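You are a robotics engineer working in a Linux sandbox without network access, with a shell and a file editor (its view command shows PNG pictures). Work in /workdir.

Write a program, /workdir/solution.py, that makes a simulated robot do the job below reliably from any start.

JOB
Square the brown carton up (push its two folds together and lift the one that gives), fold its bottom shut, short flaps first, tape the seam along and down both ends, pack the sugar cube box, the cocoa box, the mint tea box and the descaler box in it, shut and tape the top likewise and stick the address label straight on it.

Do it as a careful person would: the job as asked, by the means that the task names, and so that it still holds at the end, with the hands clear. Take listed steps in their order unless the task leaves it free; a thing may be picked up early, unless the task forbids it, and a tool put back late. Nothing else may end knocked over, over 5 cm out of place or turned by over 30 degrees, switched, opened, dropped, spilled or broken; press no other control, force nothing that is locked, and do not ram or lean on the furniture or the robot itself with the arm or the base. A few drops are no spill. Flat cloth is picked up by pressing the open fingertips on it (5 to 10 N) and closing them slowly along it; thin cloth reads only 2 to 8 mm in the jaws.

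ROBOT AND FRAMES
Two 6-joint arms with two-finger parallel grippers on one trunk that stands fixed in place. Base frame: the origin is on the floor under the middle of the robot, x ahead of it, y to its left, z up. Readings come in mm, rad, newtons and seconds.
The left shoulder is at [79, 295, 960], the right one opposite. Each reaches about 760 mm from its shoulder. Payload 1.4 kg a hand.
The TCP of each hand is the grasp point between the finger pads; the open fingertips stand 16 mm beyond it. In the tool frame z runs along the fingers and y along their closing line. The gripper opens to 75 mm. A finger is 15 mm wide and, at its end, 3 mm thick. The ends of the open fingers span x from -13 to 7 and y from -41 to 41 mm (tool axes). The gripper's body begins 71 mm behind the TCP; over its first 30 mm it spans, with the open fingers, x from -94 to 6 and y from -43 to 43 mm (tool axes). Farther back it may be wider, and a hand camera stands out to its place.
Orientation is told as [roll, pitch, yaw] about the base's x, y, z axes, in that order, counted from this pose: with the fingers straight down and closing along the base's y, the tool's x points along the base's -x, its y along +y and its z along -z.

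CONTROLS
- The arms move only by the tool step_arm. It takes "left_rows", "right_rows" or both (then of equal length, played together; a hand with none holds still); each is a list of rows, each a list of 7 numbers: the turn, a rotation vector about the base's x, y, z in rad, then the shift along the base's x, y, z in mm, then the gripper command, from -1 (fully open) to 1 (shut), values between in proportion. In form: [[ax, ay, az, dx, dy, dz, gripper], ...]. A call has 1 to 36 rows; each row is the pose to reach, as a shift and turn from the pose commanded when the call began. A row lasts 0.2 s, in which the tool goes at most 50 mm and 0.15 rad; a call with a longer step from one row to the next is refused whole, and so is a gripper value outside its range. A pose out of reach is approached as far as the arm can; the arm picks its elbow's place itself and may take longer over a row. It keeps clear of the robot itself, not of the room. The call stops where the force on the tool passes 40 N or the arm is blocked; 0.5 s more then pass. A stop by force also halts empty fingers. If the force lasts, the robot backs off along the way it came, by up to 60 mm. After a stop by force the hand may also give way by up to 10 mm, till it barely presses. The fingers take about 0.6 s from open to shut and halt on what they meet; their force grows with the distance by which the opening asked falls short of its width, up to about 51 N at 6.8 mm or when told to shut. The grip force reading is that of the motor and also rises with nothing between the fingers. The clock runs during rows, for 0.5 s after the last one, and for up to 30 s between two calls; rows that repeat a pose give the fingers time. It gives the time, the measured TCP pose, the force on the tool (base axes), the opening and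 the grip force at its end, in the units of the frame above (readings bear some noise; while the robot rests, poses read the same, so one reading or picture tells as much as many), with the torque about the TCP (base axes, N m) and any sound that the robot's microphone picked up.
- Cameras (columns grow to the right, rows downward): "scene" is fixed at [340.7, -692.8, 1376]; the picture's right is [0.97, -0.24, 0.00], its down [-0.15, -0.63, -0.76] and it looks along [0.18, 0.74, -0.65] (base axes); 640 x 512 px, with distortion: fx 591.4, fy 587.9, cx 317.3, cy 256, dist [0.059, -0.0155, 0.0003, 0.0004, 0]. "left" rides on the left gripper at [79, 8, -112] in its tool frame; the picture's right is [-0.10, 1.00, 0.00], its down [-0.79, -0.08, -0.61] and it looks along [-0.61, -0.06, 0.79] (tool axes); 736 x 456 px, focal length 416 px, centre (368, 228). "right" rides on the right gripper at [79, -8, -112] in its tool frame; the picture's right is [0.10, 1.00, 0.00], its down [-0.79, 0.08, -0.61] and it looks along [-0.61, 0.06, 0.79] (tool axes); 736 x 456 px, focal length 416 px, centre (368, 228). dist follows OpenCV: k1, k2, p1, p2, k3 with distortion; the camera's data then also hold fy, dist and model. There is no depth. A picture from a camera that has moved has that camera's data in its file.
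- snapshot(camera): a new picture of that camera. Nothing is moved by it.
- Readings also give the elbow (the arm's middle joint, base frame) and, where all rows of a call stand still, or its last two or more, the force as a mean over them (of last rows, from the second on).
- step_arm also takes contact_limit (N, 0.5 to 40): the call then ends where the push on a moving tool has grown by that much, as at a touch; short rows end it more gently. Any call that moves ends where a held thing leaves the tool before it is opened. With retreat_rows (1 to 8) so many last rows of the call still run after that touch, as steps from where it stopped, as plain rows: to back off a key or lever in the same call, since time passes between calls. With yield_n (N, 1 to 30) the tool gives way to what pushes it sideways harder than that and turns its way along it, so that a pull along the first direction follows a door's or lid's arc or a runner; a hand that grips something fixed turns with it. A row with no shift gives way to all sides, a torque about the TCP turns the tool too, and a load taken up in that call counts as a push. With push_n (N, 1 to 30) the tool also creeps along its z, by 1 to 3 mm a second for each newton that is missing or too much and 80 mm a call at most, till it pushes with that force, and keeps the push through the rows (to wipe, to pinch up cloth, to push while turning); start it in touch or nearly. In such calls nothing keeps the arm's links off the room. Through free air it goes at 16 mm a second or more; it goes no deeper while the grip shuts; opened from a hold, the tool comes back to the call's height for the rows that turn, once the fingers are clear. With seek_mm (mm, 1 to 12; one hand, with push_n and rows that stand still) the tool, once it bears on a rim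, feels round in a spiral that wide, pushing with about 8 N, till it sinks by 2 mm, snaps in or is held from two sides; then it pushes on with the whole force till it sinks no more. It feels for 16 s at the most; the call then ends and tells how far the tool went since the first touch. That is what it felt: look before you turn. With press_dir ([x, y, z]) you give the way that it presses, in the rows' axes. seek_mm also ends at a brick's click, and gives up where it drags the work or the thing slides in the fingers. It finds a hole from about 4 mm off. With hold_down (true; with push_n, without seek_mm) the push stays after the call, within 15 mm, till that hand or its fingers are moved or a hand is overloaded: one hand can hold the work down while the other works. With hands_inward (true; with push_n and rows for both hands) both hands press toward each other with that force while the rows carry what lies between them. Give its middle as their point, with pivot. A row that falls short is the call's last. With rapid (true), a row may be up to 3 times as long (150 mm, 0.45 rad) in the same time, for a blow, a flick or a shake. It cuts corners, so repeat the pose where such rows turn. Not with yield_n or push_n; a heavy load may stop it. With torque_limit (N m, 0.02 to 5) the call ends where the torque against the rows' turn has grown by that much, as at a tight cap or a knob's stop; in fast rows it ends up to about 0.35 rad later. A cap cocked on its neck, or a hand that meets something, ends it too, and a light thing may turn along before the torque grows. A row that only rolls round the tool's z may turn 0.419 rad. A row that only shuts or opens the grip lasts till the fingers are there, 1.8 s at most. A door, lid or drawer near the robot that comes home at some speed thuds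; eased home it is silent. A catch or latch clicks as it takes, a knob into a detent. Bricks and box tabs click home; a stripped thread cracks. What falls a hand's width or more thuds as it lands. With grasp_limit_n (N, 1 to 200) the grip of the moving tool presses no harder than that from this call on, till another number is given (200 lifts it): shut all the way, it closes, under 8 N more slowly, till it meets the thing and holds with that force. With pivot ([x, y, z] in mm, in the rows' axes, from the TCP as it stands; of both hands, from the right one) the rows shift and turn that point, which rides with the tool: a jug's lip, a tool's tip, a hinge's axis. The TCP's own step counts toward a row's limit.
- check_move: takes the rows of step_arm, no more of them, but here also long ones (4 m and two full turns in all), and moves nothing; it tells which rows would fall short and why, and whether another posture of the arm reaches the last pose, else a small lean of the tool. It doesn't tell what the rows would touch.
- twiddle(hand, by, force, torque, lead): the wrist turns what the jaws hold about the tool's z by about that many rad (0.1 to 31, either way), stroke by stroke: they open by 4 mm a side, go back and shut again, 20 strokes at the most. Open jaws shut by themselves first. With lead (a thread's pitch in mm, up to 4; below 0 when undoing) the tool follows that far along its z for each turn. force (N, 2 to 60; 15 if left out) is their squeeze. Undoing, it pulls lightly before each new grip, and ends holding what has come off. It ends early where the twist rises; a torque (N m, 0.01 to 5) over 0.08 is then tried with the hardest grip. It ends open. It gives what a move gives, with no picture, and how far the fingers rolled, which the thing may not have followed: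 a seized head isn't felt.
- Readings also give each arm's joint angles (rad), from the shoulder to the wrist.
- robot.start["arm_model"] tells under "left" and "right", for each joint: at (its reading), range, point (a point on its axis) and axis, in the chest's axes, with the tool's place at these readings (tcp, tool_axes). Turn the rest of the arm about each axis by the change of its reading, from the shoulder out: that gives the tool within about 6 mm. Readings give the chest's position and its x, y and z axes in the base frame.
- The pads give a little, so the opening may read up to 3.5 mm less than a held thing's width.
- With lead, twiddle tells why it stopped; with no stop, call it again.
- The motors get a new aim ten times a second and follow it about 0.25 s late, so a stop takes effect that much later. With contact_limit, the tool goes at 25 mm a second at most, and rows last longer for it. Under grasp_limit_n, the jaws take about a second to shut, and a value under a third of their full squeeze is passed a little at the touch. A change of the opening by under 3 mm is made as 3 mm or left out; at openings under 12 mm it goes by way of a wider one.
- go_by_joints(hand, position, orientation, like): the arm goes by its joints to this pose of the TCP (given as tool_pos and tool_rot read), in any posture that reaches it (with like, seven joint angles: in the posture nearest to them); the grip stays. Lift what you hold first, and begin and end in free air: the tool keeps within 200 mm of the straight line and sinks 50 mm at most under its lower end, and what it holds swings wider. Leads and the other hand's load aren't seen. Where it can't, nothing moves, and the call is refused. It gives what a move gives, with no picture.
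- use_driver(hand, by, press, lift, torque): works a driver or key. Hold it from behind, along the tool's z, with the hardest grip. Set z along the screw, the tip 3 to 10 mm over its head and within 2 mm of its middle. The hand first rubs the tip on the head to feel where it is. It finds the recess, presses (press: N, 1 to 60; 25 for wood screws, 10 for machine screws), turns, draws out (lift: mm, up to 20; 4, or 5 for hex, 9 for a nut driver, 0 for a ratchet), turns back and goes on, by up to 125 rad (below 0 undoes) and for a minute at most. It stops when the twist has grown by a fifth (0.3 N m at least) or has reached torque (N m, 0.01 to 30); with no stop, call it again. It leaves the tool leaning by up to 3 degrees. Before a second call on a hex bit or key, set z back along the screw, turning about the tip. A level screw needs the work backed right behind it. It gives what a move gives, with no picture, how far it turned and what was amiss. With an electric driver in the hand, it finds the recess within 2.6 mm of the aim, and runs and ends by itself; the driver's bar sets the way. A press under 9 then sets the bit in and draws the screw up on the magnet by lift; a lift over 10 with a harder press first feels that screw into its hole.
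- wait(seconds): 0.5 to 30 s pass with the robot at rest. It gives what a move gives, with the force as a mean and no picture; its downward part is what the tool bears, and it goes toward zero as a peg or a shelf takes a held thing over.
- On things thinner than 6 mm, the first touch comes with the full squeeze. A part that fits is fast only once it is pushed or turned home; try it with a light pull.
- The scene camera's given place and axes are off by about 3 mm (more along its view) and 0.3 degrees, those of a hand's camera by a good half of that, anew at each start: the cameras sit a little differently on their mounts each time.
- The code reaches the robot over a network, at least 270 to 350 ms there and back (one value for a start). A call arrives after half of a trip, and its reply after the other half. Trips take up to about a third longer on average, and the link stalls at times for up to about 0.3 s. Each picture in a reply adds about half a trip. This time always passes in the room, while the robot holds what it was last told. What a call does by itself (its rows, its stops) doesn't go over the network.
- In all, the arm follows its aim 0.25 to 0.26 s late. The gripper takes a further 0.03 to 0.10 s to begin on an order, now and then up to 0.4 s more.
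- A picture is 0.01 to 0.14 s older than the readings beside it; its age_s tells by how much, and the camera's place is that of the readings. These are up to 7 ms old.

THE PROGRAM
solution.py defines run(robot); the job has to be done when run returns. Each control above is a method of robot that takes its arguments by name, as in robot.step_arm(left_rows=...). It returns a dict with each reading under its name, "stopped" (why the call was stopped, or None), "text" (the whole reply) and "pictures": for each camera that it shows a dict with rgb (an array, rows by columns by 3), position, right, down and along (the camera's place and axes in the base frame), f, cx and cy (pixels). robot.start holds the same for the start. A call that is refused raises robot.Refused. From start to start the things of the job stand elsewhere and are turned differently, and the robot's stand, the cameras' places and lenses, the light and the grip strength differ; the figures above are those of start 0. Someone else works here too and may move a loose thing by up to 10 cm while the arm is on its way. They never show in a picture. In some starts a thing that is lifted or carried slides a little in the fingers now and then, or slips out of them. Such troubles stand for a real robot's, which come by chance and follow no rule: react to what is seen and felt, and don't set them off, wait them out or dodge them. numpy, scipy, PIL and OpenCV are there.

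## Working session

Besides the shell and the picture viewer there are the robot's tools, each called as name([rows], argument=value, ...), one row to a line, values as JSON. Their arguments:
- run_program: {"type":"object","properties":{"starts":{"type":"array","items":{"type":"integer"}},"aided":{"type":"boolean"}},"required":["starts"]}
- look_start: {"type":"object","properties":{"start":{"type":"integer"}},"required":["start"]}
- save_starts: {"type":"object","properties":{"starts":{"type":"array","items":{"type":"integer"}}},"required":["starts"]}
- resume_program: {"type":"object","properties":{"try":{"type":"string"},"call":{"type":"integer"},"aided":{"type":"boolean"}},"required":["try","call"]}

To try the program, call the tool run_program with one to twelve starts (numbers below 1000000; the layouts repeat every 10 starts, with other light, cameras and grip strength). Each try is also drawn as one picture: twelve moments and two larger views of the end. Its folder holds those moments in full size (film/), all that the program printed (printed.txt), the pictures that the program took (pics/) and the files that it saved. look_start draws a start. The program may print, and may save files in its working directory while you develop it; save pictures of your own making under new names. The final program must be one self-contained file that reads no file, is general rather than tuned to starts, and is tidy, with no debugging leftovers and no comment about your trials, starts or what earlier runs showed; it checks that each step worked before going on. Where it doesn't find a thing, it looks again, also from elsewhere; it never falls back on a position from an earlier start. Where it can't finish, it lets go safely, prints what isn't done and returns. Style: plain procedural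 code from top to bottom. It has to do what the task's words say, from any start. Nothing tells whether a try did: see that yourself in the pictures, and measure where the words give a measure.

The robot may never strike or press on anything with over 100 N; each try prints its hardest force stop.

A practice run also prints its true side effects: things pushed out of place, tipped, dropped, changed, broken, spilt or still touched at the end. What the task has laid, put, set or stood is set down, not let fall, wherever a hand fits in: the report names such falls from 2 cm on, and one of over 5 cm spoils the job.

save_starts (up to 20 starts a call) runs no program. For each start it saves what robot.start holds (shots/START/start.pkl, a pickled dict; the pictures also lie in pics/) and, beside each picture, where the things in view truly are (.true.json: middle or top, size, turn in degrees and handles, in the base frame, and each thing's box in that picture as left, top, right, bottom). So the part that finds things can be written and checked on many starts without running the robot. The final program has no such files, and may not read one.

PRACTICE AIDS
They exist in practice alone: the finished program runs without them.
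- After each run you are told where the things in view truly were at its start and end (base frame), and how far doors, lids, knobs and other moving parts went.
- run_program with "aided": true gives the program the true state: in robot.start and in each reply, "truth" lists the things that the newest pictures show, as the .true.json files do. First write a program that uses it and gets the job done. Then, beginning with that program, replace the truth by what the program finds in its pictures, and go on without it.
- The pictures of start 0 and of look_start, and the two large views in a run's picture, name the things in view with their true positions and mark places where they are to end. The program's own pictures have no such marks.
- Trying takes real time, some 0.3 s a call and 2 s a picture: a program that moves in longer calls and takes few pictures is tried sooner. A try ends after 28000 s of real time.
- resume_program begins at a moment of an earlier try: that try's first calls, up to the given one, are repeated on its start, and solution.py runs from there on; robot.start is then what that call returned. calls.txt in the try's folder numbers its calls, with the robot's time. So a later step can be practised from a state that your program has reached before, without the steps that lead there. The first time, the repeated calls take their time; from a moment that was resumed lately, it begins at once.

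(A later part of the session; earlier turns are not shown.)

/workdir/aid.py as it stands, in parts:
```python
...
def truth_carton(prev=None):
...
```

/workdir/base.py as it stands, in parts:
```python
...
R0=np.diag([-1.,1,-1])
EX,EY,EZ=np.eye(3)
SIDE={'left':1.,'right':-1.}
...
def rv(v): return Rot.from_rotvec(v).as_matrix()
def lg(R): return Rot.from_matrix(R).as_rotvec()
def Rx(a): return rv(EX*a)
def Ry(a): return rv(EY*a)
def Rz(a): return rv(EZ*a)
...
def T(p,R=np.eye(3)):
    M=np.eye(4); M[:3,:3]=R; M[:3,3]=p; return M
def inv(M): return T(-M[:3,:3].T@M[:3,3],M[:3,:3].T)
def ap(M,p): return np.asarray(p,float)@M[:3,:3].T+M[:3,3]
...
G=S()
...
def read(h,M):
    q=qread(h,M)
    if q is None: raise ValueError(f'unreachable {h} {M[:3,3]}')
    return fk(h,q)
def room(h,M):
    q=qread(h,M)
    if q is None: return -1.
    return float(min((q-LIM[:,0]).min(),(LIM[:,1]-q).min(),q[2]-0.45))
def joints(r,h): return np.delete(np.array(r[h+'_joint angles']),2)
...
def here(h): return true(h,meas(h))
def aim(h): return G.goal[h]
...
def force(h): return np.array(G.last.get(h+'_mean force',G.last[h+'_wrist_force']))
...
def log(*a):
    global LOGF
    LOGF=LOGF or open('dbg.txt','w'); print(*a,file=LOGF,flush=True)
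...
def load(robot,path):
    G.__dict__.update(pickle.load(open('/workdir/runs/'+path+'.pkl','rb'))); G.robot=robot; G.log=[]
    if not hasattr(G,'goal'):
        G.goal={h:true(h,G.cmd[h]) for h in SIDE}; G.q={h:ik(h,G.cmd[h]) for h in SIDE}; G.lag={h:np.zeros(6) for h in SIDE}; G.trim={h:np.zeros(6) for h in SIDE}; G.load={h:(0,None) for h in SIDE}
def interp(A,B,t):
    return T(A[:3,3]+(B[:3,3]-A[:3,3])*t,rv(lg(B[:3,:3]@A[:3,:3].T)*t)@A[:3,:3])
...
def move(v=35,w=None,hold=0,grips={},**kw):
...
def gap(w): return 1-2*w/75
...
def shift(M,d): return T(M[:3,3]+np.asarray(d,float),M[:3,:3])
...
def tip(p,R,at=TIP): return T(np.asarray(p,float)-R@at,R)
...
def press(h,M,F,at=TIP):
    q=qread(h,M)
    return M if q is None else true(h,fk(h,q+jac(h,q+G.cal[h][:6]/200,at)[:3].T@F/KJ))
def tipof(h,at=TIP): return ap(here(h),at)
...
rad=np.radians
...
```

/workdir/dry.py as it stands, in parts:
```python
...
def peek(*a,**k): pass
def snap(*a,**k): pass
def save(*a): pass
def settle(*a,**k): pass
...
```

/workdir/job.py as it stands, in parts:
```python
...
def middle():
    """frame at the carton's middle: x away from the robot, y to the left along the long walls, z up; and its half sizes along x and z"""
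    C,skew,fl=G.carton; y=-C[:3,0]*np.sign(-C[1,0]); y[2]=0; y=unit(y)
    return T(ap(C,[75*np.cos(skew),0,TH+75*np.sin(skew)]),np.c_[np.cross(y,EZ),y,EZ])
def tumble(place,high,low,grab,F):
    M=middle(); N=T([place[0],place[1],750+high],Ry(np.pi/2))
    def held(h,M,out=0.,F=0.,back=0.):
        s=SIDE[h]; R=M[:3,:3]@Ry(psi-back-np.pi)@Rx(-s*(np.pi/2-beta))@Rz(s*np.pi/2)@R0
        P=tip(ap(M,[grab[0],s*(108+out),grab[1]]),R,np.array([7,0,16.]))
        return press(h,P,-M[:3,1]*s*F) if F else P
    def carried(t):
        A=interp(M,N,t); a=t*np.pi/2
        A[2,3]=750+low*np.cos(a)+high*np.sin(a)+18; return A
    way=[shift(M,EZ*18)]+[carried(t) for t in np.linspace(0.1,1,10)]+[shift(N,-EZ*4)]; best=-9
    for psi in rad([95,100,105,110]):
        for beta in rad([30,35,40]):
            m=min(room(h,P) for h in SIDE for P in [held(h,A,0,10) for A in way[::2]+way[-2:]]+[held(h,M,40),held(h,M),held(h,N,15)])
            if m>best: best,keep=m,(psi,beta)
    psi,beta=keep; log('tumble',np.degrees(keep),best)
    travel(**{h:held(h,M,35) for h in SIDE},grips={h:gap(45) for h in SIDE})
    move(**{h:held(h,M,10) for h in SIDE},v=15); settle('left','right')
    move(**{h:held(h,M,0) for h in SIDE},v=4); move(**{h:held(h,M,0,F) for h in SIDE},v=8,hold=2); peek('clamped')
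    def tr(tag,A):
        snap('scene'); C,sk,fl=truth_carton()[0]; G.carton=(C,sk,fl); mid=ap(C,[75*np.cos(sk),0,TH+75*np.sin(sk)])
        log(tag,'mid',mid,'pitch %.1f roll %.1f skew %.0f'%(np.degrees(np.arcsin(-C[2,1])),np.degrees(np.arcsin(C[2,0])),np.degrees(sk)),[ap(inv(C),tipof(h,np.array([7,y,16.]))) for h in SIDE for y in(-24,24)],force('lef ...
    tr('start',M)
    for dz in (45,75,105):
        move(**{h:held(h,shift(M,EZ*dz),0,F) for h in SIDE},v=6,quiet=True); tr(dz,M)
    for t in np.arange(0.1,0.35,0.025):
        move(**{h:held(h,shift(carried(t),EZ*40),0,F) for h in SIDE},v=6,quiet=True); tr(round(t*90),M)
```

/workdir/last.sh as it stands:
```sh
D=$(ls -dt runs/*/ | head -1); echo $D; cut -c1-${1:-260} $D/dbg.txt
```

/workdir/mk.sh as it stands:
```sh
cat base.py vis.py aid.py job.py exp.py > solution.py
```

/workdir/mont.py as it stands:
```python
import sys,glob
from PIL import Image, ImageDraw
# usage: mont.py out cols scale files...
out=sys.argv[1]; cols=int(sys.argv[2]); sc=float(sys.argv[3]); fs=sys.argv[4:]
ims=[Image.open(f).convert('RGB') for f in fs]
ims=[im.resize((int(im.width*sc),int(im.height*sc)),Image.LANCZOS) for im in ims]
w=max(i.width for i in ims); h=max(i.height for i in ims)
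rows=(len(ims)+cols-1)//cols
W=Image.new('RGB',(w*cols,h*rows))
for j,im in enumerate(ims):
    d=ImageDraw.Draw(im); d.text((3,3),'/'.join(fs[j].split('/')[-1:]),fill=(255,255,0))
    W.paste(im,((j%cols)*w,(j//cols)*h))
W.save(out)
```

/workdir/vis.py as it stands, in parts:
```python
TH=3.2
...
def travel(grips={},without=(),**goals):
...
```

resume_program(try="035_start2", call=91, aided=true)

```text
start 2: the program ran to its end; ended at 251 s after 38 calls; force stops 0; side effects: none; picture: runs/036_start2/film.png
truly, at the start (base frame, mm): brown carton middle [455.0, 44.0, 752.0], turned -90.0 degrees; sugar cube box middle [360.0, 244.0, 768.0], turned 0.0 degrees; brown carton inside top [410.0, 44.0, 828.0], turned -90.0 degrees; cocoa box middle [360.0, 344.0, 770.0], turned 0.0 degrees; mint tea box middle [485.0, 244.0, 770.0], turned 0.0 degrees; descaler box middle [485.0, 344.0, 765.0], turned 0.0 degrees; address label middle [614.0, 269.0, 825.0], turned -90.0 degrees; brown carton front bottom flap middle [366.0, 44.0, 752.0], turned to 0.0 degrees (shut 90.0, open 0.0); brown carton left bottom flap middle [370.0, 74.0, 758.0], turned to 0.0 degrees (shut 90.0, open 0.0); brown carton back bottom flap middle [366.0, -106.0, 761.0], turned to 0.0 degrees (shut 90.0, open 0.0); brown carton right bottom flap middle [370.0, -136.0, 754.0], turned to -0.0 degrees (shut 90.0, open 0.0); brown carton left wall middle [455.0, 74.0, 758.0], turned to 2.0 degrees (shut 90.0, open 0.0); brown carton back wall middle [455.0, -106.0, 761.0], turned to 178.0 degrees (shut 90.0, open 0.0); brown carton right wall middle [455.0, -136.0, 754.0], turned to 2.0 degrees (shut 90.0, open 0.0); brown carton left top flap middle [540.0, 74.0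, 758.0], turned to 0.0 degrees (shut 90.0, open 0.0); brown carton front top flap middle [544.0, 44.0, 752.0], turned to 0.0 degrees (shut 90.0, open 0.0)
truly, at the end (base frame, mm): brown carton middle [433.0, -11.0, 752.0], turned -82.0 degrees; cocoa box middle [360.0, 344.0, 770.0], turned 0.0 degrees; mint tea box middle [485.0, 244.0, 770.0], turned 0.0 degrees; descaler box middle [485.0, 344.0, 765.0], turned 0.0 degrees; address label middle [614.0, 269.0, 825.0], turned -90.0 degrees; brown carton back top flap middle [524.0, -20.0, 904.0], turned to 0.1 degrees (shut 90.0, open 0.0); brown carton back wall middle [436.0, -33.0, 904.0], turned to 98.6 degrees (shut 90.0, open 0.0); brown carton left top flap middle [503.0, 96.0, 828.0], turned to 0.0 degrees (shut 90.0, open 0.0); brown carton right wall middle [451.0, -127.0, 828.0], turned to 81.4 degrees (shut 90.0, open 0.0); brown carton right top flap middle [535.0, -115.0, 827.0], turned to -0.0 degrees (shut 90.0, open 0.0); brown carton back bottom flap middle [349.0, -46.0, 904.0], turned to 0.1 degrees (shut 90.0, open 0.0); brown carton right bottom flap middle [367.0, -140.0, 827.0], turned to -0.0 degrees (shut 90.0, open 0.0); brown carton front top flap middle [521.0, 2.0, 752.0], turned to 0.9 degrees (shut 90.0, open 0.0); brown carton front bottom flap middle [345.0, -24.0, 752.0], turned to 0.9 degrees (shut 90.0, open 0.0); red tape gun middle [479.0, -331.0, 779.0], turned 0.0 degrees; label feeder middle [640.0, 269.0, 787.0], turned -90.0 degrees
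truly, parts that move: brown carton front bottom flap turns from 90 (shut) to 0 (open) degrees: 0 at the start, 0 to 0.9 on the way, 0.9 at the end; brown carton left bottom flap turns from 90 (shut) to 0 (open) degrees: 0 at the start, 0 to 0 on the way, -0 at the end; brown carton back bottom flap turns from 90 (shut) to 0 (open) degrees: 0 at the start, 0 to 0.1 on the way, 0.1 at the end; brown carton right bottom flap turns from 90 (shut) to 0 (open) degrees: -0 at the start, -0 to -0 on the way, -0 at the end; brown carton left wall turns from 90 (shut) to 0 (open) degrees: 2 at the start, 2 to 88.5 on the way, 81.5 at the end; brown carton back wall turns from 90 (shut) to 0 (open) degrees: 178 at the start, 87.6 to 178 on the way, 98.6 at the end; brown carton right wall turns from 90 (shut) to 0 (open) degrees: 2 at the start, 2 to 92.4 on the way, 81.4 at the end; brown carton left top flap turns from 90 (shut) to 0 (open) degrees: 0 at the start, 0 to 0 on the way, 0 at the end
SAVED stand call 129
```

```bash
cd /workdir; sh last.sh 290 | sed 's/array//g' | tail -15
```

```text
start mid [490.  -36.  828.7] pitch 0.0 roll 0.1 skew 90 [([-109.7,    4.9,  131.9]), ([-109.5,   -7.1,   85.4]), ([103.3,  -5.1,  84.8]), ([103.2,   7. , 131.3])] [-0.1  9.2  1.3] [ 1.  -9.5  1. ] [ 0.2 -0.2  5. ] [-0.6 -0.5 -5.1]
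45 mid [487.3 -35.4 867.1] pitch 1.2 roll 1.7 skew 88 [([-105.1,    6.3,  132.2]), ([-106.6,   -6.2,   85.8]), ([106.5,  -5.1,  85.7]), ([107.8,   6.7, 132.3])] [ 3.   6.8 -3.7] [ 2.5 -8.5 -3.7] [0.5 1.5 4.9] [-0.6  0.3 -4.7]
75 mid [487.  -35.1 897.2] pitch 1.2 roll 1.6 skew 88 [([-104.6,    6.8,  132.8]), ([-106.2,   -5.6,   86.5]), ([106.6,  -5. ,  85.9]), ([108. ,   6.5, 132.5])] [ 1.3  8.  -4.1] [ 3.3 -7.7 -3.2] [0.7 1.4 4.8] [-0.5 -0.  -4.8]
105 mid [487.4 -35.2 927.5] pitch 1.3 roll 2.5 skew 87 [([-102.7,    7.5,  132.5]), ([-105.2,   -5. ,   86.2]), ([107.5,  -5.5,  85.7]), ([109.6,   5.9, 132.3])] [ 0.1  8.  -3.2] [-1.2 -6.4 -3.7] [0.8 1.4 4.8] [-0.6 -0.2 -4.7]
9 mid [481.8 -35.1 904.2] pitch 9.3 roll 1.9 skew 88 [([-104.3,    7. ,  131.2]), ([-106.1,   -5.6,   84.9]), ([106.6,  -4.5,  85.4]), ([107.8,   6.9, 132. ])] [-6.5  9.5  1.6] [-4.5 -7.   2.7] [1.  0.7 4.7] [-1.  -1.1 -4.3]
11 mid [478.4 -35.1 903. ] pitch 12.5 roll 2.5 skew 88 [([-103.3,    7.2,  132.6]), ([-105.5,   -5.5,   86.3]), ([107.3,  -4.3,  85.8]), ([109.1,   7. , 132.4])] [-0.4  7.6 -4. ] [ 0.3 -6.6 -3.1] [1.1 1.7 4.6] [-1.  -0.3 -4.3]
14 mid [477.5 -35.4 909.6] pitch 14.5 roll 2.4 skew 88 [([-104.5,    7.1,  132.5]), ([-106.2,   -5.3,   86.2]), ([106.3,  -4.3,  86.1]), ([107.6,   6.9, 132.8])] [ 3.9  7.9 -4.7] [-1.2 -8.5  0.2] [0.9 1.3 4.7] [-1.2 -0.6 -4.1]
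16 mid [476.  -35.2 913. ] pitch 16.7 roll 2.1 skew 88 [([-104.8,    7.1,  132.1]), ([-106.4,   -5.4,   85.7]), ([106.2,  -4.1,  86.2]), ([107.3,   7.2, 132.8])] [-0.2  8.6 -2.8] [-0.9 -7.2 -1.8] [1.2 1.3 4.6] [-1.1 -0.7 -4.1]
18 mid [474.9 -35.1 917.4] pitch 19.0 roll 2.0 skew 88 [([-104.5,    7.6,  131.6]), ([-106.3,   -5. ,   85.3]), ([106.4,  -4.1,  86.3]), ([107.7,   7.2, 133. ])] [-0.1  8.  -4.2] [ 0.1 -7.2 -1.8] [1.5 1.4 4.5] [-1.  -0.6 -4. ]
20 mid [473.6 -35.5 921.4] pitch 20.9 roll 2.3 skew 88 [([-105.4,    7.7,  132.2]), ([-106.8,   -4.9,   85.9]), ([105.9,  -4.1,  86.5]), ([106.9,   7.2, 133.2])] [ 1.3  8.  -6.1] [ 1.3 -7.7 -3.1] [1.3 1.  4.6] [-1.2 -1.  -3.9]
22 mid [434.8 -22.  827.7] pitch -0.0 roll 0.0 skew 81 [([-55.4,  64.8, 224.2]), ([-61.8,  36.1, 186.3]), ([115.8,  10. , 189.9]), ([119.3,  39. , 228. ])] [-2.8 -0.4 -1.6] [-0.2  0.7 -0.8] [0.2 0.7 0.4] [-0.6 -0.3 -1.1]
25 mid [434.8 -22.  827.7] pitch -0.0 roll 0.0 skew 81 [([-54.6,  63.9, 228.2]), ([-61.2,  33.7, 191.5]), ([115.3,   9.5, 194.1]), ([119. ,  39.6, 231.3])] [ 0.  -0.2 -3.6] [ 1.4  0.5 -3.7] [-0.1  0.7  0.2] [-0.5 -0.9 -0.9]
27 mid [434.8 -22.  827.7] pitch -0.0 roll 0.0 skew 81 [([-53.8,  64.2, 230.4]), ([-60.7,  32.6, 194.9]), ([115.1,   8.2, 197. ]), ([119. ,  40.2, 232.5])] [ 4.2 -0.9 -3.5] [-0.8  1.5 -1.8] [-0.1  0.7 -0. ] [-0.5 -0.1 -0.8]
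29 mid [434.8 -22.  827.7] pitch -0.0 roll 0.0 skew 81 [([-55.1,  64.6, 232.8]), ([-62.1,  31.7, 198.5]), ([114.6,   7.5, 203. ]), ([118.5,  40.4, 237.8])] [ 0.7 -0.4 -2.2] [ 0.1 -0.5 -1.9] [-0.3  0.6  0.2] [-0.5 -0.9 -0.7]
   TRUE rest mid [434.8 -22.  827.7] u [ 14.9 -98.9   0. ] w [98.9 14.9  0. ] skew 81 flaps [ 1. -0.  0. -0.  1. -0.  0.  0.] 10 0.6
```

```bash
cd /workdir; python3 - <<'E'
s=open('job.py').read()
s=s.replace("for dz in (45,75,105):","for dz in (45,):").replace("for t in np.arange(0.1,0.35,0.025):","for t in np.r_[10,19,20:26:0.6]/90:").replace("shift(carried(t),EZ*40)","shift(carried(t),EZ*20)")
s=s.replace("[ap(inv(C),tipof(h,np.array([7,y,16.]))) for h in SIDE for y in(-24,24)]","*[np.degrees(joints(G.last,h)) for h in SIDE]").replace(",*[np.degrees(lg(here(h)[:3,:3]@aim(h)[:3,:3].T)) for h in SIDE])",")")
open('job.py','w').write(s)
E
sh mk.sh
```

```text
(no output)
```

resume_program(try="035_start2", call=91, aided=true)

```text
start 2: the program ran to its end; ended at 248 s after 38 calls; force stops 0; side effects: none; picture: runs/037_start2/film.png
truly, at the start (base frame, mm): brown carton middle [455.0, 44.0, 752.0], turned -90.0 degrees; sugar cube box middle [360.0, 244.0, 768.0], turned 0.0 degrees; brown carton inside top [410.0, 44.0, 828.0], turned -90.0 degrees; cocoa box middle [360.0, 344.0, 770.0], turned 0.0 degrees; mint tea box middle [485.0, 244.0, 770.0], turned 0.0 degrees; descaler box middle [485.0, 344.0, 765.0], turned 0.0 degrees; address label middle [614.0, 269.0, 825.0], turned -90.0 degrees; brown carton front bottom flap middle [366.0, 44.0, 752.0], turned to 0.0 degrees (shut 90.0, open 0.0); brown carton left bottom flap middle [370.0, 74.0, 758.0], turned to 0.0 degrees (shut 90.0, open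 0.0); brown carton back bottom flap middle [366.0, -106.0, 761.0], turned to 0.0 degrees (shut 90.0, open 0.0); brown carton right bottom flap middle [370.0, -136.0, 754.0], turned to -0.0 degrees (shut 90.0, open 0.0); brown carton left wall middle [455.0, 74.0, 758.0], turned to 2.0 degrees (shut 90.0, open 0.0); brown carton back wall middle [455.0, -106.0, 761.0], turned to 178.0 degrees (shut 90.0, open 0.0); brown carton right wall middle [455.0, -136.0, 754.0], turned to 2.0 degrees (shut 90.0, open 0.0); brown carton left top flap middle [540.0, 74.0, 758.0], turned to 0.0 degrees (shut 90.0, open 0.0); brown carton front top flap middle [544.0, 44.0, 752.0], turned to 0.0 degrees (shut 90.0, open 0.0)
truly, at the end (base frame, mm): brown carton middle [461.0, -9.0, 752.0], turned -93.0 degrees; cocoa box middle [360.0, 344.0, 770.0], turned 0.0 degrees; mint tea box middle [485.0, 244.0, 770.0], turned 0.0 degrees; descaler box middle [485.0, 344.0, 765.0], turned 0.0 degrees; address label middle [614.0, 269.0, 825.0], turned -90.0 degrees; brown carton back wall middle [460.0, -30.0, 904.0], turned to 98.3 degrees (shut 90.0, open 0.0); brown carton right wall middle [454.0, -126.0, 828.0], turned to 81.7 degrees (shut 90.0, open 0.0); brown carton back top flap middle [548.0, -35.0, 904.0], turned to 0.0 degrees (shut 90.0, open 0.0); brown carton right top flap middle [539.0, -131.0, 827.0], turned to -0.0 degrees (shut 90.0, open 0.0); brown carton back bottom flap middle [371.0, -25.0, 904.0], turned to 0.0 degrees (shut 90.0, open 0.0); brown carton right bottom flap middle [369.0, -121.0, 827.0], turned to -0.0 degrees (shut 90.0, open 0.0); brown carton front top flap middle [550.0, -14.0, 752.0], turned to 1.1 degrees (shut 90.0, open 0.0); brown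 carton front bottom flap middle [372.0, -3.0, 752.0], turned to 0.0 degrees (shut 90.0, open 0.0); red tape gun middle [479.0, -331.0, 779.0], turned 0.0 degrees; label feeder middle [640.0, 269.0, 787.0], turned -90.0 degrees; carton leaflet middle [790.0, -61.0, 883.0], turned -90.0 degrees
truly, parts that move: brown carton front bottom flap turns from 90 (shut) to 0 (open) degrees: 0 at the start, 0 to 0 on the way, 0 at the end; brown carton left bottom flap turns from 90 (shut) to 0 (open) degrees: 0 at the start, 0 to 0 on the way, -0 at the end; brown carton back bottom flap turns from 90 (shut) to 0 (open) degrees: 0 at the start, 0 to 0 on the way, 0 at the end; brown carton right bottom flap turns from 90 (shut) to 0 (open) degrees: -0 at the start, -0 to -0 on the way, -0 at the end; brown carton left wall turns from 90 (shut) to 0 (open) degrees: 2 at the start, 2 to 78.1 on the way, 65.7 at the end; brown carton back wall turns from 90 (shut) to 0 (open) degrees: 178 at the start, 87.6 to 178 on the way, 98.3 at the end; brown carton right wall turns from 90 (shut) to 0 (open) degrees: 2 at the start, 2 to 92.4 on the way, 81.7 at the end; brown carton left top flap turns from 90 (shut) to 0 (open) degrees: 0 at the start, 0 to 0 on the way, -0 at the end
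SAVED stand call 129
```

```bash
cd /workdir; sh last.sh 290 | sed 's/array//g' | tail -15;  D=$(ls -dt runs/*/ | head -1); tail -8 $D/calls.txt | cut -c1-200; python3 mont.py tmp/m.png 3 0.7 $(ls $D/pics/*.png | tail -10 | head -9)
```

```text
start mid [490.8 -35.5 828.6] pitch -0.0 roll 0.1 skew 90 [  6.6  52.1 120.7 -72.9  33.5  92.8] [ -3.   51.  121.  -64.3  27.9  86.4] [-0.9  8.7  1. ] [ 1.1 -9.3  0.5]
45 mid [488.  -35.1 867.8] pitch 1.5 roll 1.7 skew 88 [  6.5  43.5 123.  -64.8  33.2  92.7] [ -3.   41.9 122.7 -56.   27.7  86.2] [ 1.7  7.7 -5.5] [ 1.9 -8.3 -3.2]
10 mid [481.2 -34.9 881.9] pitch 10.8 roll 1.7 skew 89 [  6.5  37.9 122.7 -50.8  33.1  94.2] [ -3.1  36.5 120.7 -37.9  27.4  84.8] [ 0.5  7.9 -3.4] [ 0.1 -6.4 -2.6]
19 mid [475.2 -35.  898.5] pitch 20.0 roll 2.4 skew 88 [  6.5  33.3 120.4 -35.6  33.   95.3] [ -3.1  32.1 117.  -19.8  27.4  83.6] [-0.1  7.6 -4.1] [-0.3 -6.2 -4.4]
20 mid [475.1 -35.1 900.2] pitch 21.1 roll 2.4 skew 88 [  6.5  33.  120.  -34.   33.   95.6] [ -3.   32.  116.2 -17.5  27.3  83.3] [-1.6  7.3 -3. ] [ 0.2 -8.1 -1.5]
21 mid [475.  -35.  900.8] pitch 21.3 roll 2.2 skew 89 [  6.5  32.8 119.9 -33.4  32.9  95.6] [ -3.1  32.  116.  -16.8  27.3  83.2] [ 3.6  6.5 -5.4] [-0.6 -6.7 -1.4]
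21 mid [471.3 -35.8 884.7] pitch 18.1 roll 12.9 skew 78 [  6.7  32.2 119.5 -31.7  32.6  95.5] [ -2.8  31.5 115.8 -15.7  27.4  83.2] [-2.8  6.3 -1.6] [-4.  -2.9 -0.8]
22 mid [472.9 -30.6 865. ] pitch -0.3 roll 20.5 skew 66 [  7.8  32.1 119.1 -30.2  31.4  95.3] [ -2.1  31.3 115.5 -15.1  27.   83.4] [-0.5  2.8 -2.9] [ 0.4 -2.  -2.1]
22 mid [473.1 -30.4 864.2] pitch 0.1 roll 20.1 skew 67 [  7.9  31.8 118.9 -29.9  31.   95.9] [ -2.   31.3 114.8 -13.2  27.   83.3] [-0.1  2.7 -3.1] [-0.1 -2.2 -2.5]
23 mid [471.7 -27.  862.3] pitch 0.0 roll 18.9 skew 70 [  8.1  31.6 118.4 -29.3  30.3  95.9] [ -1.6  31.3 114.7 -12.3  26.4  83.3] [ 0.5  1.8 -1.1] [ 2.4 -0.7 -2.3]
24 mid [460.3 -19.4 827.8] pitch 0.0 roll 0.0 skew 82 [  8.6  31.3 118.3 -29.3  30.3  96.4] [ -1.3  31.  114.6 -10.8  26.5  83.1] [ 0.5 -0.2 -3.2] [-0.2  1.2 -2. ]
24 mid [460.3 -19.4 827.8] pitch 0.0 roll 0.0 skew 82 [  8.6  31.2 118.2 -27.8  30.1  96.4] [ -1.1  31.  114.6 -10.8  26.3  83.1] [-0.8 -0.4 -3.3] [-1.7  1.7 -3.3]
25 mid [460.3 -19.4 827.8] pitch 0.0 roll 0.0 skew 82 [  8.5  30.7 118.1 -26.7  30.   96.3] [ -1.   30.9 113.5  -8.1  26.   82.7] [ 0.4 -1.  -5.3] [-0.6 -0.3 -2.7]
25 mid [460.3 -19.4 827.8] pitch 0.0 roll 0.0 skew 82 [  8.7  30.7 117.7 -25.7  30.   96.3] [ -1.   30.7 113.5  -7.4  26.   82.7] [-0.5 -0.6 -3.1] [ 0.1  0.8 -2. ]
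   TRUE rest mid [460.3 -19.4 827.8] u [ -5.9 -99.8   0. ] w [99.8 -5.9 -0.1] skew 82 flaps [ 0. -0.  0. -0.  1. -0.  0. -0.] 9 0.6
122 242.6 s snapshot
123 243.7 s step_arm
124 244.1 s snapshot
125 245.2 s step_arm
126 245.5 s snapshot
127 246.7 s step_arm
128 247.0 s snapshot
129 247.5 s snapshot
```

View /workdir/tmp/m.png

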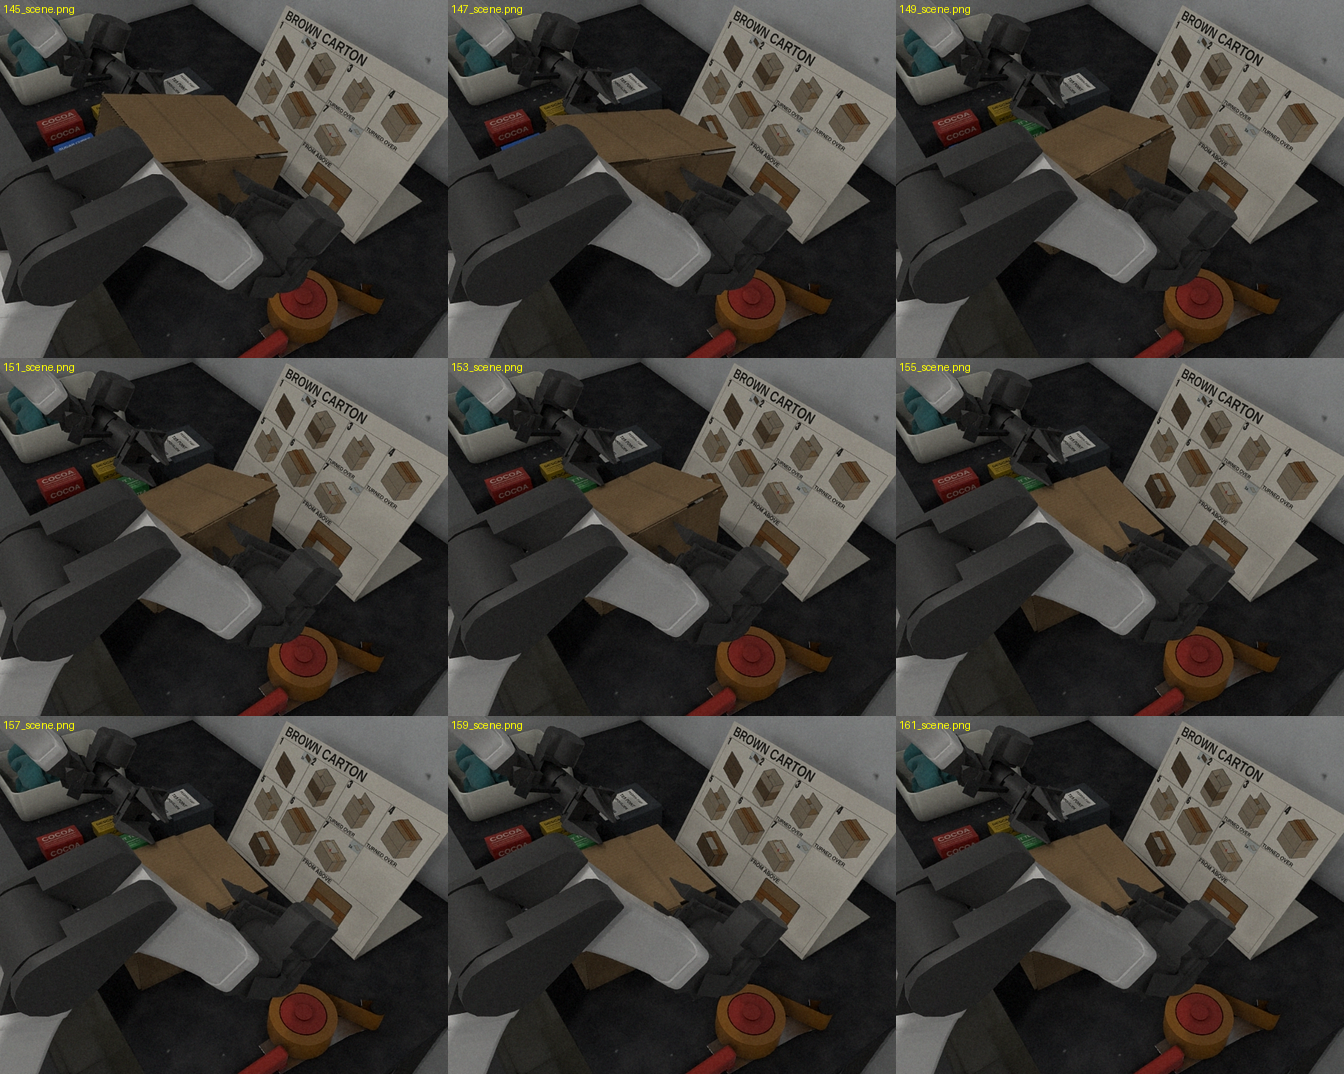

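```bash
cd /workdir; python3 - <<'E'
s=open('job.py').read()
s=s.replace("for t in np.r_[10,19,20:26:0.6]/90:","for t in np.r_[5:50:5]/90:").replace("psi,beta=keep;","psi,beta=keep; psi=rad(135);")
open('job.py','w').write(s)
E
sh mk.sh
```

```text
(no output)
```

resume_program(try="035_start2", call=91, aided=true)

```text
start 2: the program ran to its end; ended at 244 s after 33 calls; force stops 0; side effects: none; picture: runs/038_start2/film.png
truly, at the start (base frame, mm): brown carton middle [455.0, 44.0, 752.0], turned -90.0 degrees; sugar cube box middle [360.0, 244.0, 768.0], turned 0.0 degrees; brown carton inside top [410.0, 44.0, 828.0], turned -90.0 degrees; cocoa box middle [360.0, 344.0, 770.0], turned 0.0 degrees; mint tea box middle [485.0, 244.0, 770.0], turned 0.0 degrees; descaler box middle [485.0, 344.0, 765.0], turned 0.0 degrees; address label middle [614.0, 269.0, 825.0], turned -90.0 degrees; brown carton front bottom flap middle [366.0, 44.0, 752.0], turned to 0.0 degrees (shut 90.0, open 0.0); brown carton left bottom flap middle [370.0, 74.0, 758.0], turned to 0.0 degrees (shut 90.0, open 0.0); brown carton back bottom flap middle [366.0, -106.0, 761.0], turned to 0.0 degrees (shut 90.0, open 0.0); brown carton right bottom flap middle [370.0, -136.0, 754.0], turned to -0.0 degrees (shut 90.0, open 0.0); brown carton left wall middle [455.0, 74.0, 758.0], turned to 2.0 degrees (shut 90.0, open 0.0); brown carton back wall middle [455.0, -106.0, 761.0], turned to 178.0 degrees (shut 90.0, open 0.0); brown carton right wall middle [455.0, -136.0, 754.0], turned to 2.0 degrees (shut 90.0, open 0.0); brown carton left top flap middle [540.0, 74.0, 758.0], turned to 0.0 degrees (shut 90.0, open 0.0); brown carton front top flap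 middle [544.0, 44.0, 752.0], turned to 0.0 degrees (shut 90.0, open 0.0)
truly, at the end (base frame, mm): brown carton middle [490.0, -35.0, 752.0], turned -92.0 degrees; sugar cube box middle [360.0, 244.0, 768.0], turned 0.0 degrees; cocoa box middle [360.0, 344.0, 770.0], turned 0.0 degrees; mint tea box middle [485.0, 244.0, 770.0], turned 0.0 degrees; descaler box middle [485.0, 344.0, 765.0], turned 0.0 degrees; address label middle [614.0, 269.0, 825.0], turned -90.0 degrees; brown carton back wall middle [490.0, -35.0, 905.0], turned to 90.3 degrees (shut 90.0, open 0.0); brown carton right wall middle [486.0, -142.0, 829.0], turned to 89.7 degrees (shut 90.0, open 0.0); brown carton back bottom flap middle [401.0, -32.0, 905.0], turned to 0.0 degrees (shut 90.0, open 0.0); brown carton left bottom flap middle [408.0, 75.0, 829.0], turned to -0.0 degrees (shut 90.0, open 0.0); brown carton back top flap middle [578.0, -38.0, 905.0], turned to 0.0 degrees (shut 90.0, open 0.0); brown carton right bottom flap middle [401.0, -139.0, 828.0], turned to -0.0 degrees (shut 90.0, open 0.0); brown carton right top flap middle [571.0, -145.0, 828.0], turned to -0.0 degrees (shut 90.0, open 0.0); brown carton front bottom flap middle [401.0, -32.0, 752.0], turned to 0.0 degrees (shut 90.0, open 0.0); brown carton front top flap middle [578.0, -38.0, 752.0], turned to 0.0 degrees (shut 90.0, open 0.0); red tape gun middle [485.0, -328.0, 779.0], turned -4.0 degrees
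truly, parts that move: brown carton front bottom flap turns from 90 (shut) to 0 (open) degrees: 0 at the start, 0 to 0 on the way, 0 at the end; brown carton left bottom flap turns from 90 (shut) to 0 (open) degrees: 0 at the start, 0 to 0 on the way, -0 at the end; brown carton back bottom flap turns from 90 (shut) to 0 (open) degrees: 0 at the start, 0 to 0 on the way, 0 at the end; brown carton right bottom flap turns from 90 (shut) to 0 (open) degrees: -0 at the start, -0 to -0 on the way, -0 at the end; brown carton left wall turns from 90 (shut) to 0 (open) degrees: 2 at the start, 2 to 2 on the way, 2 at the end; brown carton back wall turns from 90 (shut) to 0 (open) degrees: 178 at the start, 87.6 to 178 on the way, 90.3 at the end; brown carton right wall turns from 90 (shut) to 0 (open) degrees: 2 at the start, 2 to 92.4 on the way, 89.7 at the end; brown carton left top flap turns from 90 (shut) to 0 (open) degrees: 0 at the start, 0 to 0 on the way, 0 at the end
SAVED stand call 124
```

```bash
cd /workdir; sh last.sh 190 | sed 's/array//g' | tail -12
```

```text
start mid [492.  -35.  828.7] pitch 0.0 roll 0.0 skew 90 [  6.4  44.2 115.4 -32.8  32.   96.2] [ -2.9  43.6 114.  -17.3  28.3  84.3] [-0.3  9.2  0.7] [-0.6 -9.5  0.5]
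45 mid [492.  -35.  828.6] pitch -0.0 roll 0.1 skew 90 [  6.3  36.6 115.5 -24.5  31.9  95.7] [ -2.9  36.8 113.3 -10.   28.1  84.3] [ 2.5  8.1 -3. ] [ 0.3 -8.3 -2.3]
5 mid [492.1 -35.3 828.6] pitch -0.0 roll 0.1 skew 90 [  6.3  36.  113.4 -17.5  31.4  96.4] [ -2.9  36.2 110.6  -1.2  28.2  82.9] [ 3.4  7.9 -3.8] [ 0.7 -7.9  0. ]
10 mid [492.1 -35.4 828.5] pitch 0.1 roll 0.1 skew 90 [  6.3  34.6 111.   -9.1  31.   96.7] [ -2.9  35.5 107.    8.8  28.5  82.4] [-1.7  7.5 -2.4] [-1.2 -7.2 -2.4]
15 mid [490.6 -35.4 828.5] pitch 0.0 roll -0.0 skew 90 [  7.2  33.6 108.2  -1.6  29.5  97.7] [ -1.8  35.2 102.9  18.6  28.2  82. ] [ 0.9  3.9 -3.8] [-1.2 -2.4 -1.2]
20 mid [489.7 -35.2 828.4] pitch 0.0 roll 0.1 skew 90 [  8.5  33.4 104.7   7.1  28.2  98. ] [-0.7 35.3 99.6 27.  27.6 82.1] [-3.5 -0.7 -1.8] [-3.1  1.6  0.5]
25 mid [489.7 -35.2 828.4] pitch 0.0 roll 0.1 skew 90 [  8.4  33.3 101.8  14.4  27.7  98.5] [-0.7 36.2 95.2 36.1 27.5 81.5] [-2.4 -0.2 -1.3] [-4.1  2.7 -0.6]
30 mid [489.7 -35.2 828.4] pitch 0.0 roll 0.1 skew 90 [ 8.4 33.6 98.  22.9 27.4 98.8] [-0.7 37.5 91.  44.3 27.5 81.2] [-7.7 -0.5  0.3] [ 0.7 -0.9 -0.8]
35 mid [489.7 -35.2 828.4] pitch 0.0 roll 0.1 skew 90 [ 8.5 34.2 95.3 29.2 27.  99.2] [-0.7 38.7 87.1 51.7 27.5 81.2] [-4.7  0.1 -0.3] [-5.7  1.7  0.6]
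40 mid [489.6 -35.1 828.5] pitch 0.0 roll 0.1 skew 90 [ 8.4 35.3 92.2 35.5 26.7 99.6] [-0.7 40.5 83.1 59.  27.6 81.1] [-5.1 -1.1 -0.1] [-3.1  1.   0.2]
45 mid [489.6 -35.1 828.5] pitch 0.0 roll 0.1 skew 90 [  8.4  36.8  88.9  42.2  26.3 100. ] [-0.7 42.8 78.7 66.5 27.8 80.9] [-2.2  0.6  0.6] [-4.9  0.8  0. ]
   TRUE rest mid [489.6 -35.1 828.5] u [ -3.5 -99.9   0.1] w [99.9 -3.5 -0.1] skew 90 flaps [ 0. -0.  0. -0.  0. -0.  0.  0.] 10 0.6
```

```bash
cd /workdir; cat > exp.py <<'E'
def run(robot):
    load(robot,'032_start2/st_bent'); peek()
    def held(h,M,out=0.,F=0.):
        s=SIDE[h]; R=M[:3,:3]@Ry(rad(psi)-np.pi)@Rx(-s*(np.pi/2-rad(beta)))@Rz(s*np.pi/2)@R0; R=rv(M[:3,0]*rad(mis)*s)@R
        P=tip(ap(M,[0,s*(108+out+abs(rad(mis))*w/2),45]),R,np.array([7,0,16.]))
        return press(h,P,-M[:3,1]*s*F) if F else P
    def tr(tag):
        snap('scene'); C,sk,fl=truth_carton()[0]; G.carton=(C,sk,fl); mid=ap(C,[75*np.cos(sk),0,TH+75*np.sin(sk)])
        log('RES',tag,'mid',mid,'pitch %.1f roll %.1f skew %.0f'%(np.degrees(np.arcsin(-C[2,1])),np.degrees(np.arcsin(C[2,0])),np.degrees(sk)),force('left'),force('right'),here('left')[2,:3]*100)
    first=True
    for psi,beta,w,mis in ((105,30,30,0),(105,30,30,5),(105,30,30,-5),(105,30,0,0),(105,55,30,0),(120,55,30,0),(135,30,0,0),(135,18,30,0),(135,30,30,3),(135,30,30,-3),(135,30,30,0)):
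        M=middle()
        if first: travel(**{h:held(h,M,15) for h in SIDE},grips={h:gap(w) for h in SIDE}); first=False
        move(**{h:held(h,M,10) for h in SIDE},v=15,grips={h:gap(w) for h in SIDE},hold=3,quiet=True)
        move(**{h:held(h,M,0) for h in SIDE},v=4,quiet=True); move(**{h:held(h,M,0,9) for h in SIDE},v=8,hold=2,quiet=True)
        move(**{h:held(h,shift(M,EZ*18),0,9) for h in SIDE},v=5,quiet=True); tr((psi,beta,w,mis))
        move(**{h:[held(h,M,0,9),held(h,M),held(h,M,12)] for h in SIDE},v=8,quiet=True); peek()
E
sh mk.sh; python3 dry.py 2>&1 | tail -2
```

```text
dry ok, calls 149 worst (0.10731113123105418, 'left', 106, array([ 0.1,  0.9,  2.1, -1.4,  0.5,  1.8]))
```

resume_program(try="035_start2", call=91, aided=true)

```text
start 2: the program ran to its end; ended at 334 s after 81 calls; force stops 0; side effects: none; picture: runs/039_start2/film.png
truly, at the start (base frame, mm): brown carton middle [455.0, 44.0, 752.0], turned -90.0 degrees; sugar cube box middle [360.0, 244.0, 768.0], turned 0.0 degrees; brown carton inside top [410.0, 44.0, 828.0], turned -90.0 degrees; cocoa box middle [360.0, 344.0, 770.0], turned 0.0 degrees; mint tea box middle [485.0, 244.0, 770.0], turned 0.0 degrees; descaler box middle [485.0, 344.0, 765.0], turned 0.0 degrees; address label middle [614.0, 269.0, 825.0], turned -90.0 degrees; brown carton front bottom flap middle [366.0, 44.0, 752.0], turned to 0.0 degrees (shut 90.0, open 0.0); brown carton left bottom flap middle [370.0, 74.0, 758.0], turned to 0.0 degrees (shut 90.0, open 0.0); brown carton back bottom flap middle [366.0, -106.0, 761.0], turned to 0.0 degrees (shut 90.0, open 0.0); brown carton right bottom flap middle [370.0, -136.0, 754.0], turned to -0.0 degrees (shut 90.0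, open 0.0); brown carton left wall middle [455.0, 74.0, 758.0], turned to 2.0 degrees (shut 90.0, open 0.0); brown carton back wall middle [455.0, -106.0, 761.0], turned to 178.0 degrees (shut 90.0, open 0.0); brown carton right wall middle [455.0, -136.0, 754.0], turned to 2.0 degrees (shut 90.0, open 0.0); brown carton left top flap middle [540.0, 74.0, 758.0], turned to 0.0 degrees (shut 90.0, open 0.0); brown carton front top flap middle [544.0, 44.0, 752.0], turned to 0.0 degrees (shut 90.0, open 0.0)
truly, at the end (base frame, mm): brown carton middle [487.0, -54.0, 752.0], turned -98.0 degrees; sugar cube box middle [360.0, 244.0, 768.0], turned 0.0 degrees; cocoa box middle [360.0, 344.0, 770.0], turned 0.0 degrees; mint tea box middle [485.0, 244.0, 770.0], turned 0.0 degrees; descaler box middle [485.0, 344.0, 765.0], turned 0.0 degrees; address label middle [614.0, 269.0, 825.0], turned -90.0 degrees; brown carton left wall middle [502.0, 53.0, 829.0], turned to 90.5 degrees (shut 90.0, open 0.0); brown carton right wall middle [473.0, -159.0, 829.0], turned to 90.5 degrees (shut 90.0, open 0.0); brown carton left top flap middle [586.0, 41.0, 829.0], turned to -0.0 degrees (shut 90.0, open 0.0); brown carton right bottom flap middle [389.0, -148.0, 829.0], turned to -0.0 degrees (shut 90.0, open 0.0); brown carton right top flap middle [557.0, -170.0, 829.0], turned to -0.0 degrees (shut 90.0, open 0.0); brown carton back wall middle [487.0, -52.0, 905.0], turned to 89.5 degrees (shut 90.0, open 0.0); brown carton back top flap middle [575.0, -64.0, 905.0], turned to 0.0 degrees (shut 90.0, open 0.0); brown carton back bottom flap middle [399.0, -41.0, 905.0], turned to 0.0 degrees (shut 90.0, open 0.0); red tape gun middle [479.0, -333.0, 779.0], turned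 0.0 degrees; brown carton front top flap middle [575.0, -66.0, 752.0], turned to 0.6 degrees (shut 90.0, open 0.0)
truly, parts that move: brown carton front bottom flap turns from 90 (shut) to 0 (open) degrees: 0 at the start, 0 to 0.2 on the way, 0.1 at the end; brown carton left bottom flap turns from 90 (shut) to 0 (open) degrees: 0 at the start, 0 to 0 on the way, -0 at the end; brown carton back bottom flap turns from 90 (shut) to 0 (open) degrees: 0 at the start, 0 to 0 on the way, 0 at the end; brown carton right bottom flap turns from 90 (shut) to 0 (open) degrees: -0 at the start, -0 to -0 on the way, -0 at the end; brown carton left wall turns from 90 (shut) to 0 (open) degrees: 2 at the start, 2 to 90.5 on the way, 90.5 at the end; brown carton back wall turns from 90 (shut) to 0 (open) degrees: 178 at the start, 87.5 to 178 on the way, 89.5 at the end; brown carton right wall turns from 90 (shut) to 0 (open) degrees: 2 at the start, 2 to 92.5 on the way, 90.5 at the end; brown carton left top flap turns from 90 (shut) to 0 (open) degrees: 0 at the start, 0 to 0 on the way, -0 at the end
```

```bash
cd /workdir; sh last.sh 190 | grep -v TRUE
```

```text
runs/039_start2/
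travel left 3 lack 0
travel right 1 lack 0
RES (105, 30, 30, 0) mid [488.  -34.4 839.8] pitch 0.8 roll 1.1 skew 89 [ 2.9  7.1 -4.9] [ 0.4 -8.6 -3.5] [ 24.3 -96.  -14. ]
RES (105, 30, 30, 5) mid [491.3 -39.1 845.4] pitch -0.5 roll 0.8 skew 92 [ 4.   8.1 -3.5] [ 2.1 -9.  -3.4] [ 20.7 -95.4 -21.5]
RES (105, 30, 30, -5) mid [488.3 -41.5 839.3] pitch 0.7 roll 2.2 skew 91 [ 4.5  6.9 -6.8] [ 2.6 -9.1 -3.7] [ 28.3 -95.7  -6.7]
RES (105, 30, 0, 0) mid [490.5 -44.5 843.9] pitch -0.3 roll 1.3 skew 91 [ 2.2  8.7 -3.9] [ 1.8 -7.6 -3.6] [ 25.3 -95.7 -14.5]
RES (105, 55, 30, 0) mid [492.4 -45.5 828.5] pitch 0.0 roll 0.1 skew 90 [ 3.9  7.  -2.8] [ 3.  -8.9 -3.6] [ 15.8 -96.2 -22.2]
RES (120, 55, 30, 0) mid [492.  -47.2 828.6] pitch 0.0 roll 0.2 skew 90 [ 0.1  8.2 -3. ] [-1.1 -8.2 -2.6] [ 29.6 -86.1 -41.4]
RES (135, 30, 0, 0) mid [490.3 -48.  828.3] pitch 0.0 roll 0.1 skew 90 [ 1.5  8.6 -2.3] [ 1.9 -8.7 -4.3] [ 62.4 -69.6 -35.5]
RES (135, 18, 30, 0) mid [486.6 -49.6 840.3] pitch 0.8 roll 0.4 skew 90 [ 4.4  7.9 -2.9] [ 3.4 -8.4 -4.7] [ 68.8 -69.2 -22. ]
RES (135, 30, 30, 3) mid [489.2 -51.5 828.4] pitch -0.0 roll 0.1 skew 89 [ 1.   5.8 -3.7] [-0.2 -6.9 -2.3] [ 60.4 -69.2 -39.5]
RES (135, 30, 30, -3) mid [487.7 -51.4 828.4] pitch -0.0 roll 0.0 skew 89 [ 3.9  7.5 -2.9] [ 0.3 -8.3 -4.5] [ 64.5 -70.  -30.7]
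RES (135, 30, 30, 0) mid [487.4 -53.4 828.4] pitch 0.0 roll 0.1 skew 90 [ 2.2  7.3 -2.3] [-1.3 -7.7 -2.8] [ 62.8 -69.3 -35.4]
```

```bash
cd /workdir; python3 - <<'E'
s=open('job.py').read()
a=s.index("def tumble(")
s=s[:a]+'''def tumble(place,high,low,grab,F,w=36):
    M=middle(); N=T([place[0],place[1],750+high],Ry(np.pi/2))
    def held(h,M,t,out=0.,F=0.):
        s=SIDE[h]; a=psi+t*np.pi/2; beta=np.arcsin(min(np.sin(rad(24)),0.215/max(-np.cos(a),0.01)))
        R=M[:3,:3]@Ry(psi-np.pi)@Rx(-s*(np.pi/2-beta))@Rz(s*np.pi/2)@R0
        P=tip(ap(M,[grab[0],s*(108+out),grab[1]]),R,np.array([7,0,16.]))
        return press(h,P,-M[:3,1]*s*F) if F else P
    def carried(t):
        A=interp(M,N,t); a=t*np.pi/2
        A[2,3]=750+low*np.cos(a)+high*np.sin(a)+24; return A,t
    way=[(shift(M,EZ*24),0)]+[carried(t) for t in np.linspace(0.05,1,20)]+[(shift(N,-EZ*2),1)]; best=-9
    for psi in rad([80,85,90,95,100,105,110]):
        m=min(room(h,P) for h in SIDE for P in [held(h,*A,0,F) for A in way[::2]+way[-2:]]+[held(h,M,0,20),held(h,M,0),held(h,N,1,12)])
        if m>best: best,keep=m,psi
    psi=keep; log('tumble',np.degrees(keep),best)
    travel(**{h:held(h,M,0,20) for h in SIDE},grips={h:gap(w) for h in SIDE})
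    move(**{h:held(h,M,0,8) for h in SIDE},v=15); settle('left','right')
    move(**{h:held(h,M,0,0) for h in SIDE},v=4); move(**{h:held(h,M,0,0,F) for h in SIDE},v=8,hold=2); peek('clamped')
    for part in (way[:8],way[8:15],way[15:-1]):
        move(**{h:[held(h,*A,0,F) for A in part] for h in SIDE},v=10); peek()
    move(**{h:held(h,*way[-1],0,F) for h in SIDE},v=4,hold=2); peek('down')
    move(**{h:[held(h,*way[-1]),held(h,N,1,12),shift(held(h,N,1,15),EZ*20)] for h in SIDE},v=8)
'''
open('job.py','w').write(s)
E
cat > exp.py <<'E'
def run(robot):
    load(robot,'032_start2/st_bent'); peek()
    tumble((435,-20),127,78,(-22,42),9); peek('rest'); save('stand')
E
sh mk.sh; python3 dry.py; grep -E "tumble|travel" tmp/dry/dbg.txt
```

```text
dry ok, calls 102 worst (0.08294305141746605, 'right', 101, array([-0.1,  1. ,  1.3,  1.5,  0.3,  1.2]))
tumble 105.00000000000001 0.16448361676939527
travel left 3 lack 0
travel right 1 lack 0
```

resume_program(try="035_start2", call=91, aided=true)

```text
start 2: the program ran to its end; ended at 239 s after 19 calls; force stops 0; side effects: none; picture: runs/040_start2/film.png
truly, at the start (base frame, mm): brown carton middle [455.0, 44.0, 752.0], turned -90.0 degrees; sugar cube box middle [360.0, 244.0, 768.0], turned 0.0 degrees; brown carton inside top [410.0, 44.0, 828.0], turned -90.0 degrees; cocoa box middle [360.0, 344.0, 770.0], turned 0.0 degrees; mint tea box middle [485.0, 244.0, 770.0], turned 0.0 degrees; descaler box middle [485.0, 344.0, 765.0], turned 0.0 degrees; address label middle [614.0, 269.0, 825.0], turned -90.0 degrees; brown carton front bottom flap middle [366.0, 44.0, 752.0], turned to 0.0 degrees (shut 90.0, open 0.0); brown carton left bottom flap middle [370.0, 74.0, 758.0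], turned to 0.0 degrees (shut 90.0, open 0.0); brown carton back bottom flap middle [366.0, -106.0, 761.0], turned to 0.0 degrees (shut 90.0, open 0.0); brown carton right bottom flap middle [370.0, -136.0, 754.0], turned to -0.0 degrees (shut 90.0, open 0.0); brown carton left wall middle [455.0, 74.0, 758.0], turned to 2.0 degrees (shut 90.0, open 0.0); brown carton back wall middle [455.0, -106.0, 761.0], turned to 178.0 degrees (shut 90.0, open 0.0); brown carton right wall middle [455.0, -136.0, 754.0], turned to 2.0 degrees (shut 90.0, open 0.0); brown carton left top flap middle [540.0, 74.0, 758.0], turned to 0.0 degrees (shut 90.0, open 0.0); brown carton front top flap middle [544.0, 44.0, 752.0], turned to 0.0 degrees (shut 90.0, open 0.0)
truly, at the end (base frame, mm): brown carton middle [353.0, -23.0, 876.0], turned -91.0 degrees; sugar cube box middle [360.0, 244.0, 768.0], turned 0.0 degrees; brown carton inside top [430.0, -24.0, 921.0], turned -91.0 degrees; cocoa box middle [360.0, 344.0, 770.0], turned 0.0 degrees; address label middle [614.0, 269.0, 825.0], turned -90.0 degrees; brown carton left wall middle [432.0, 84.0, 876.0], turned to 91.2 degrees (shut 90.0, open 0.0); brown carton right wall middle [428.0, -129.0, 876.0], turned to 91.2 degrees (shut 90.0, open 0.0); brown carton right bottom flap middle [428.0, -129.0, 961.0], turned to -0.0 degrees (shut 90.0, open 0.0); brown carton left bottom flap middle [432.0, 84.0, 961.0], turned to -0.0 degrees (shut 90.0, open 0.0); brown carton left top flap middle [432.0, 84.0, 792.0], turned to -0.0 degrees (shut 90.0, open 0.0); brown carton right top flap middle [428.0, -129.0, 792.0], turned to -0.0 degrees (shut 90.0, open 0.0); brown carton back wall middle [507.0, -22.0, 876.0], turned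 to 88.8 degrees (shut 90.0, open 0.0); brown carton back bottom flap middle [507.0, -22.0, 965.0], turned to 0.0 degrees (shut 90.0, open 0.0); brown carton back top flap middle [507.0, -22.0, 788.0], turned to 0.0 degrees (shut 90.0, open 0.0); brown carton front bottom flap middle [353.0, -23.0, 965.0], turned to 0.0 degrees (shut 90.0, open 0.0); red tape gun middle [479.0, -331.0, 779.0], turned 0.0 degrees
truly, parts that move: brown carton front bottom flap turns from 90 (shut) to 0 (open) degrees: 0 at the start, 0 to 0 on the way, 0 at the end; brown carton left bottom flap turns from 90 (shut) to 0 (open) degrees: 0 at the start, 0 to 0 on the way, -0 at the end; brown carton back bottom flap turns from 90 (shut) to 0 (open) degrees: 0 at the start, 0 to 0 on the way, 0 at the end; brown carton right bottom flap turns from 90 (shut) to 0 (open) degrees: -0 at the start, -0 to -0 on the way, -0 at the end; brown carton left wall turns from 90 (shut) to 0 (open) degrees: 2 at the start, 2 to 91.6 on the way, 91.2 at the end; brown carton back wall turns from 90 (shut) to 0 (open) degrees: 178 at the start, 87.6 to 178 on the way, 88.8 at the end; brown carton right wall turns from 90 (shut) to 0 (open) degrees: 2 at the start, 2 to 92.4 on the way, 91.2 at the end; brown carton left top flap turns from 90 (shut) to 0 (open) degrees: 0 at the start, 0 to 0 on the way, -0 at the end
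SAVED stand call 110
```

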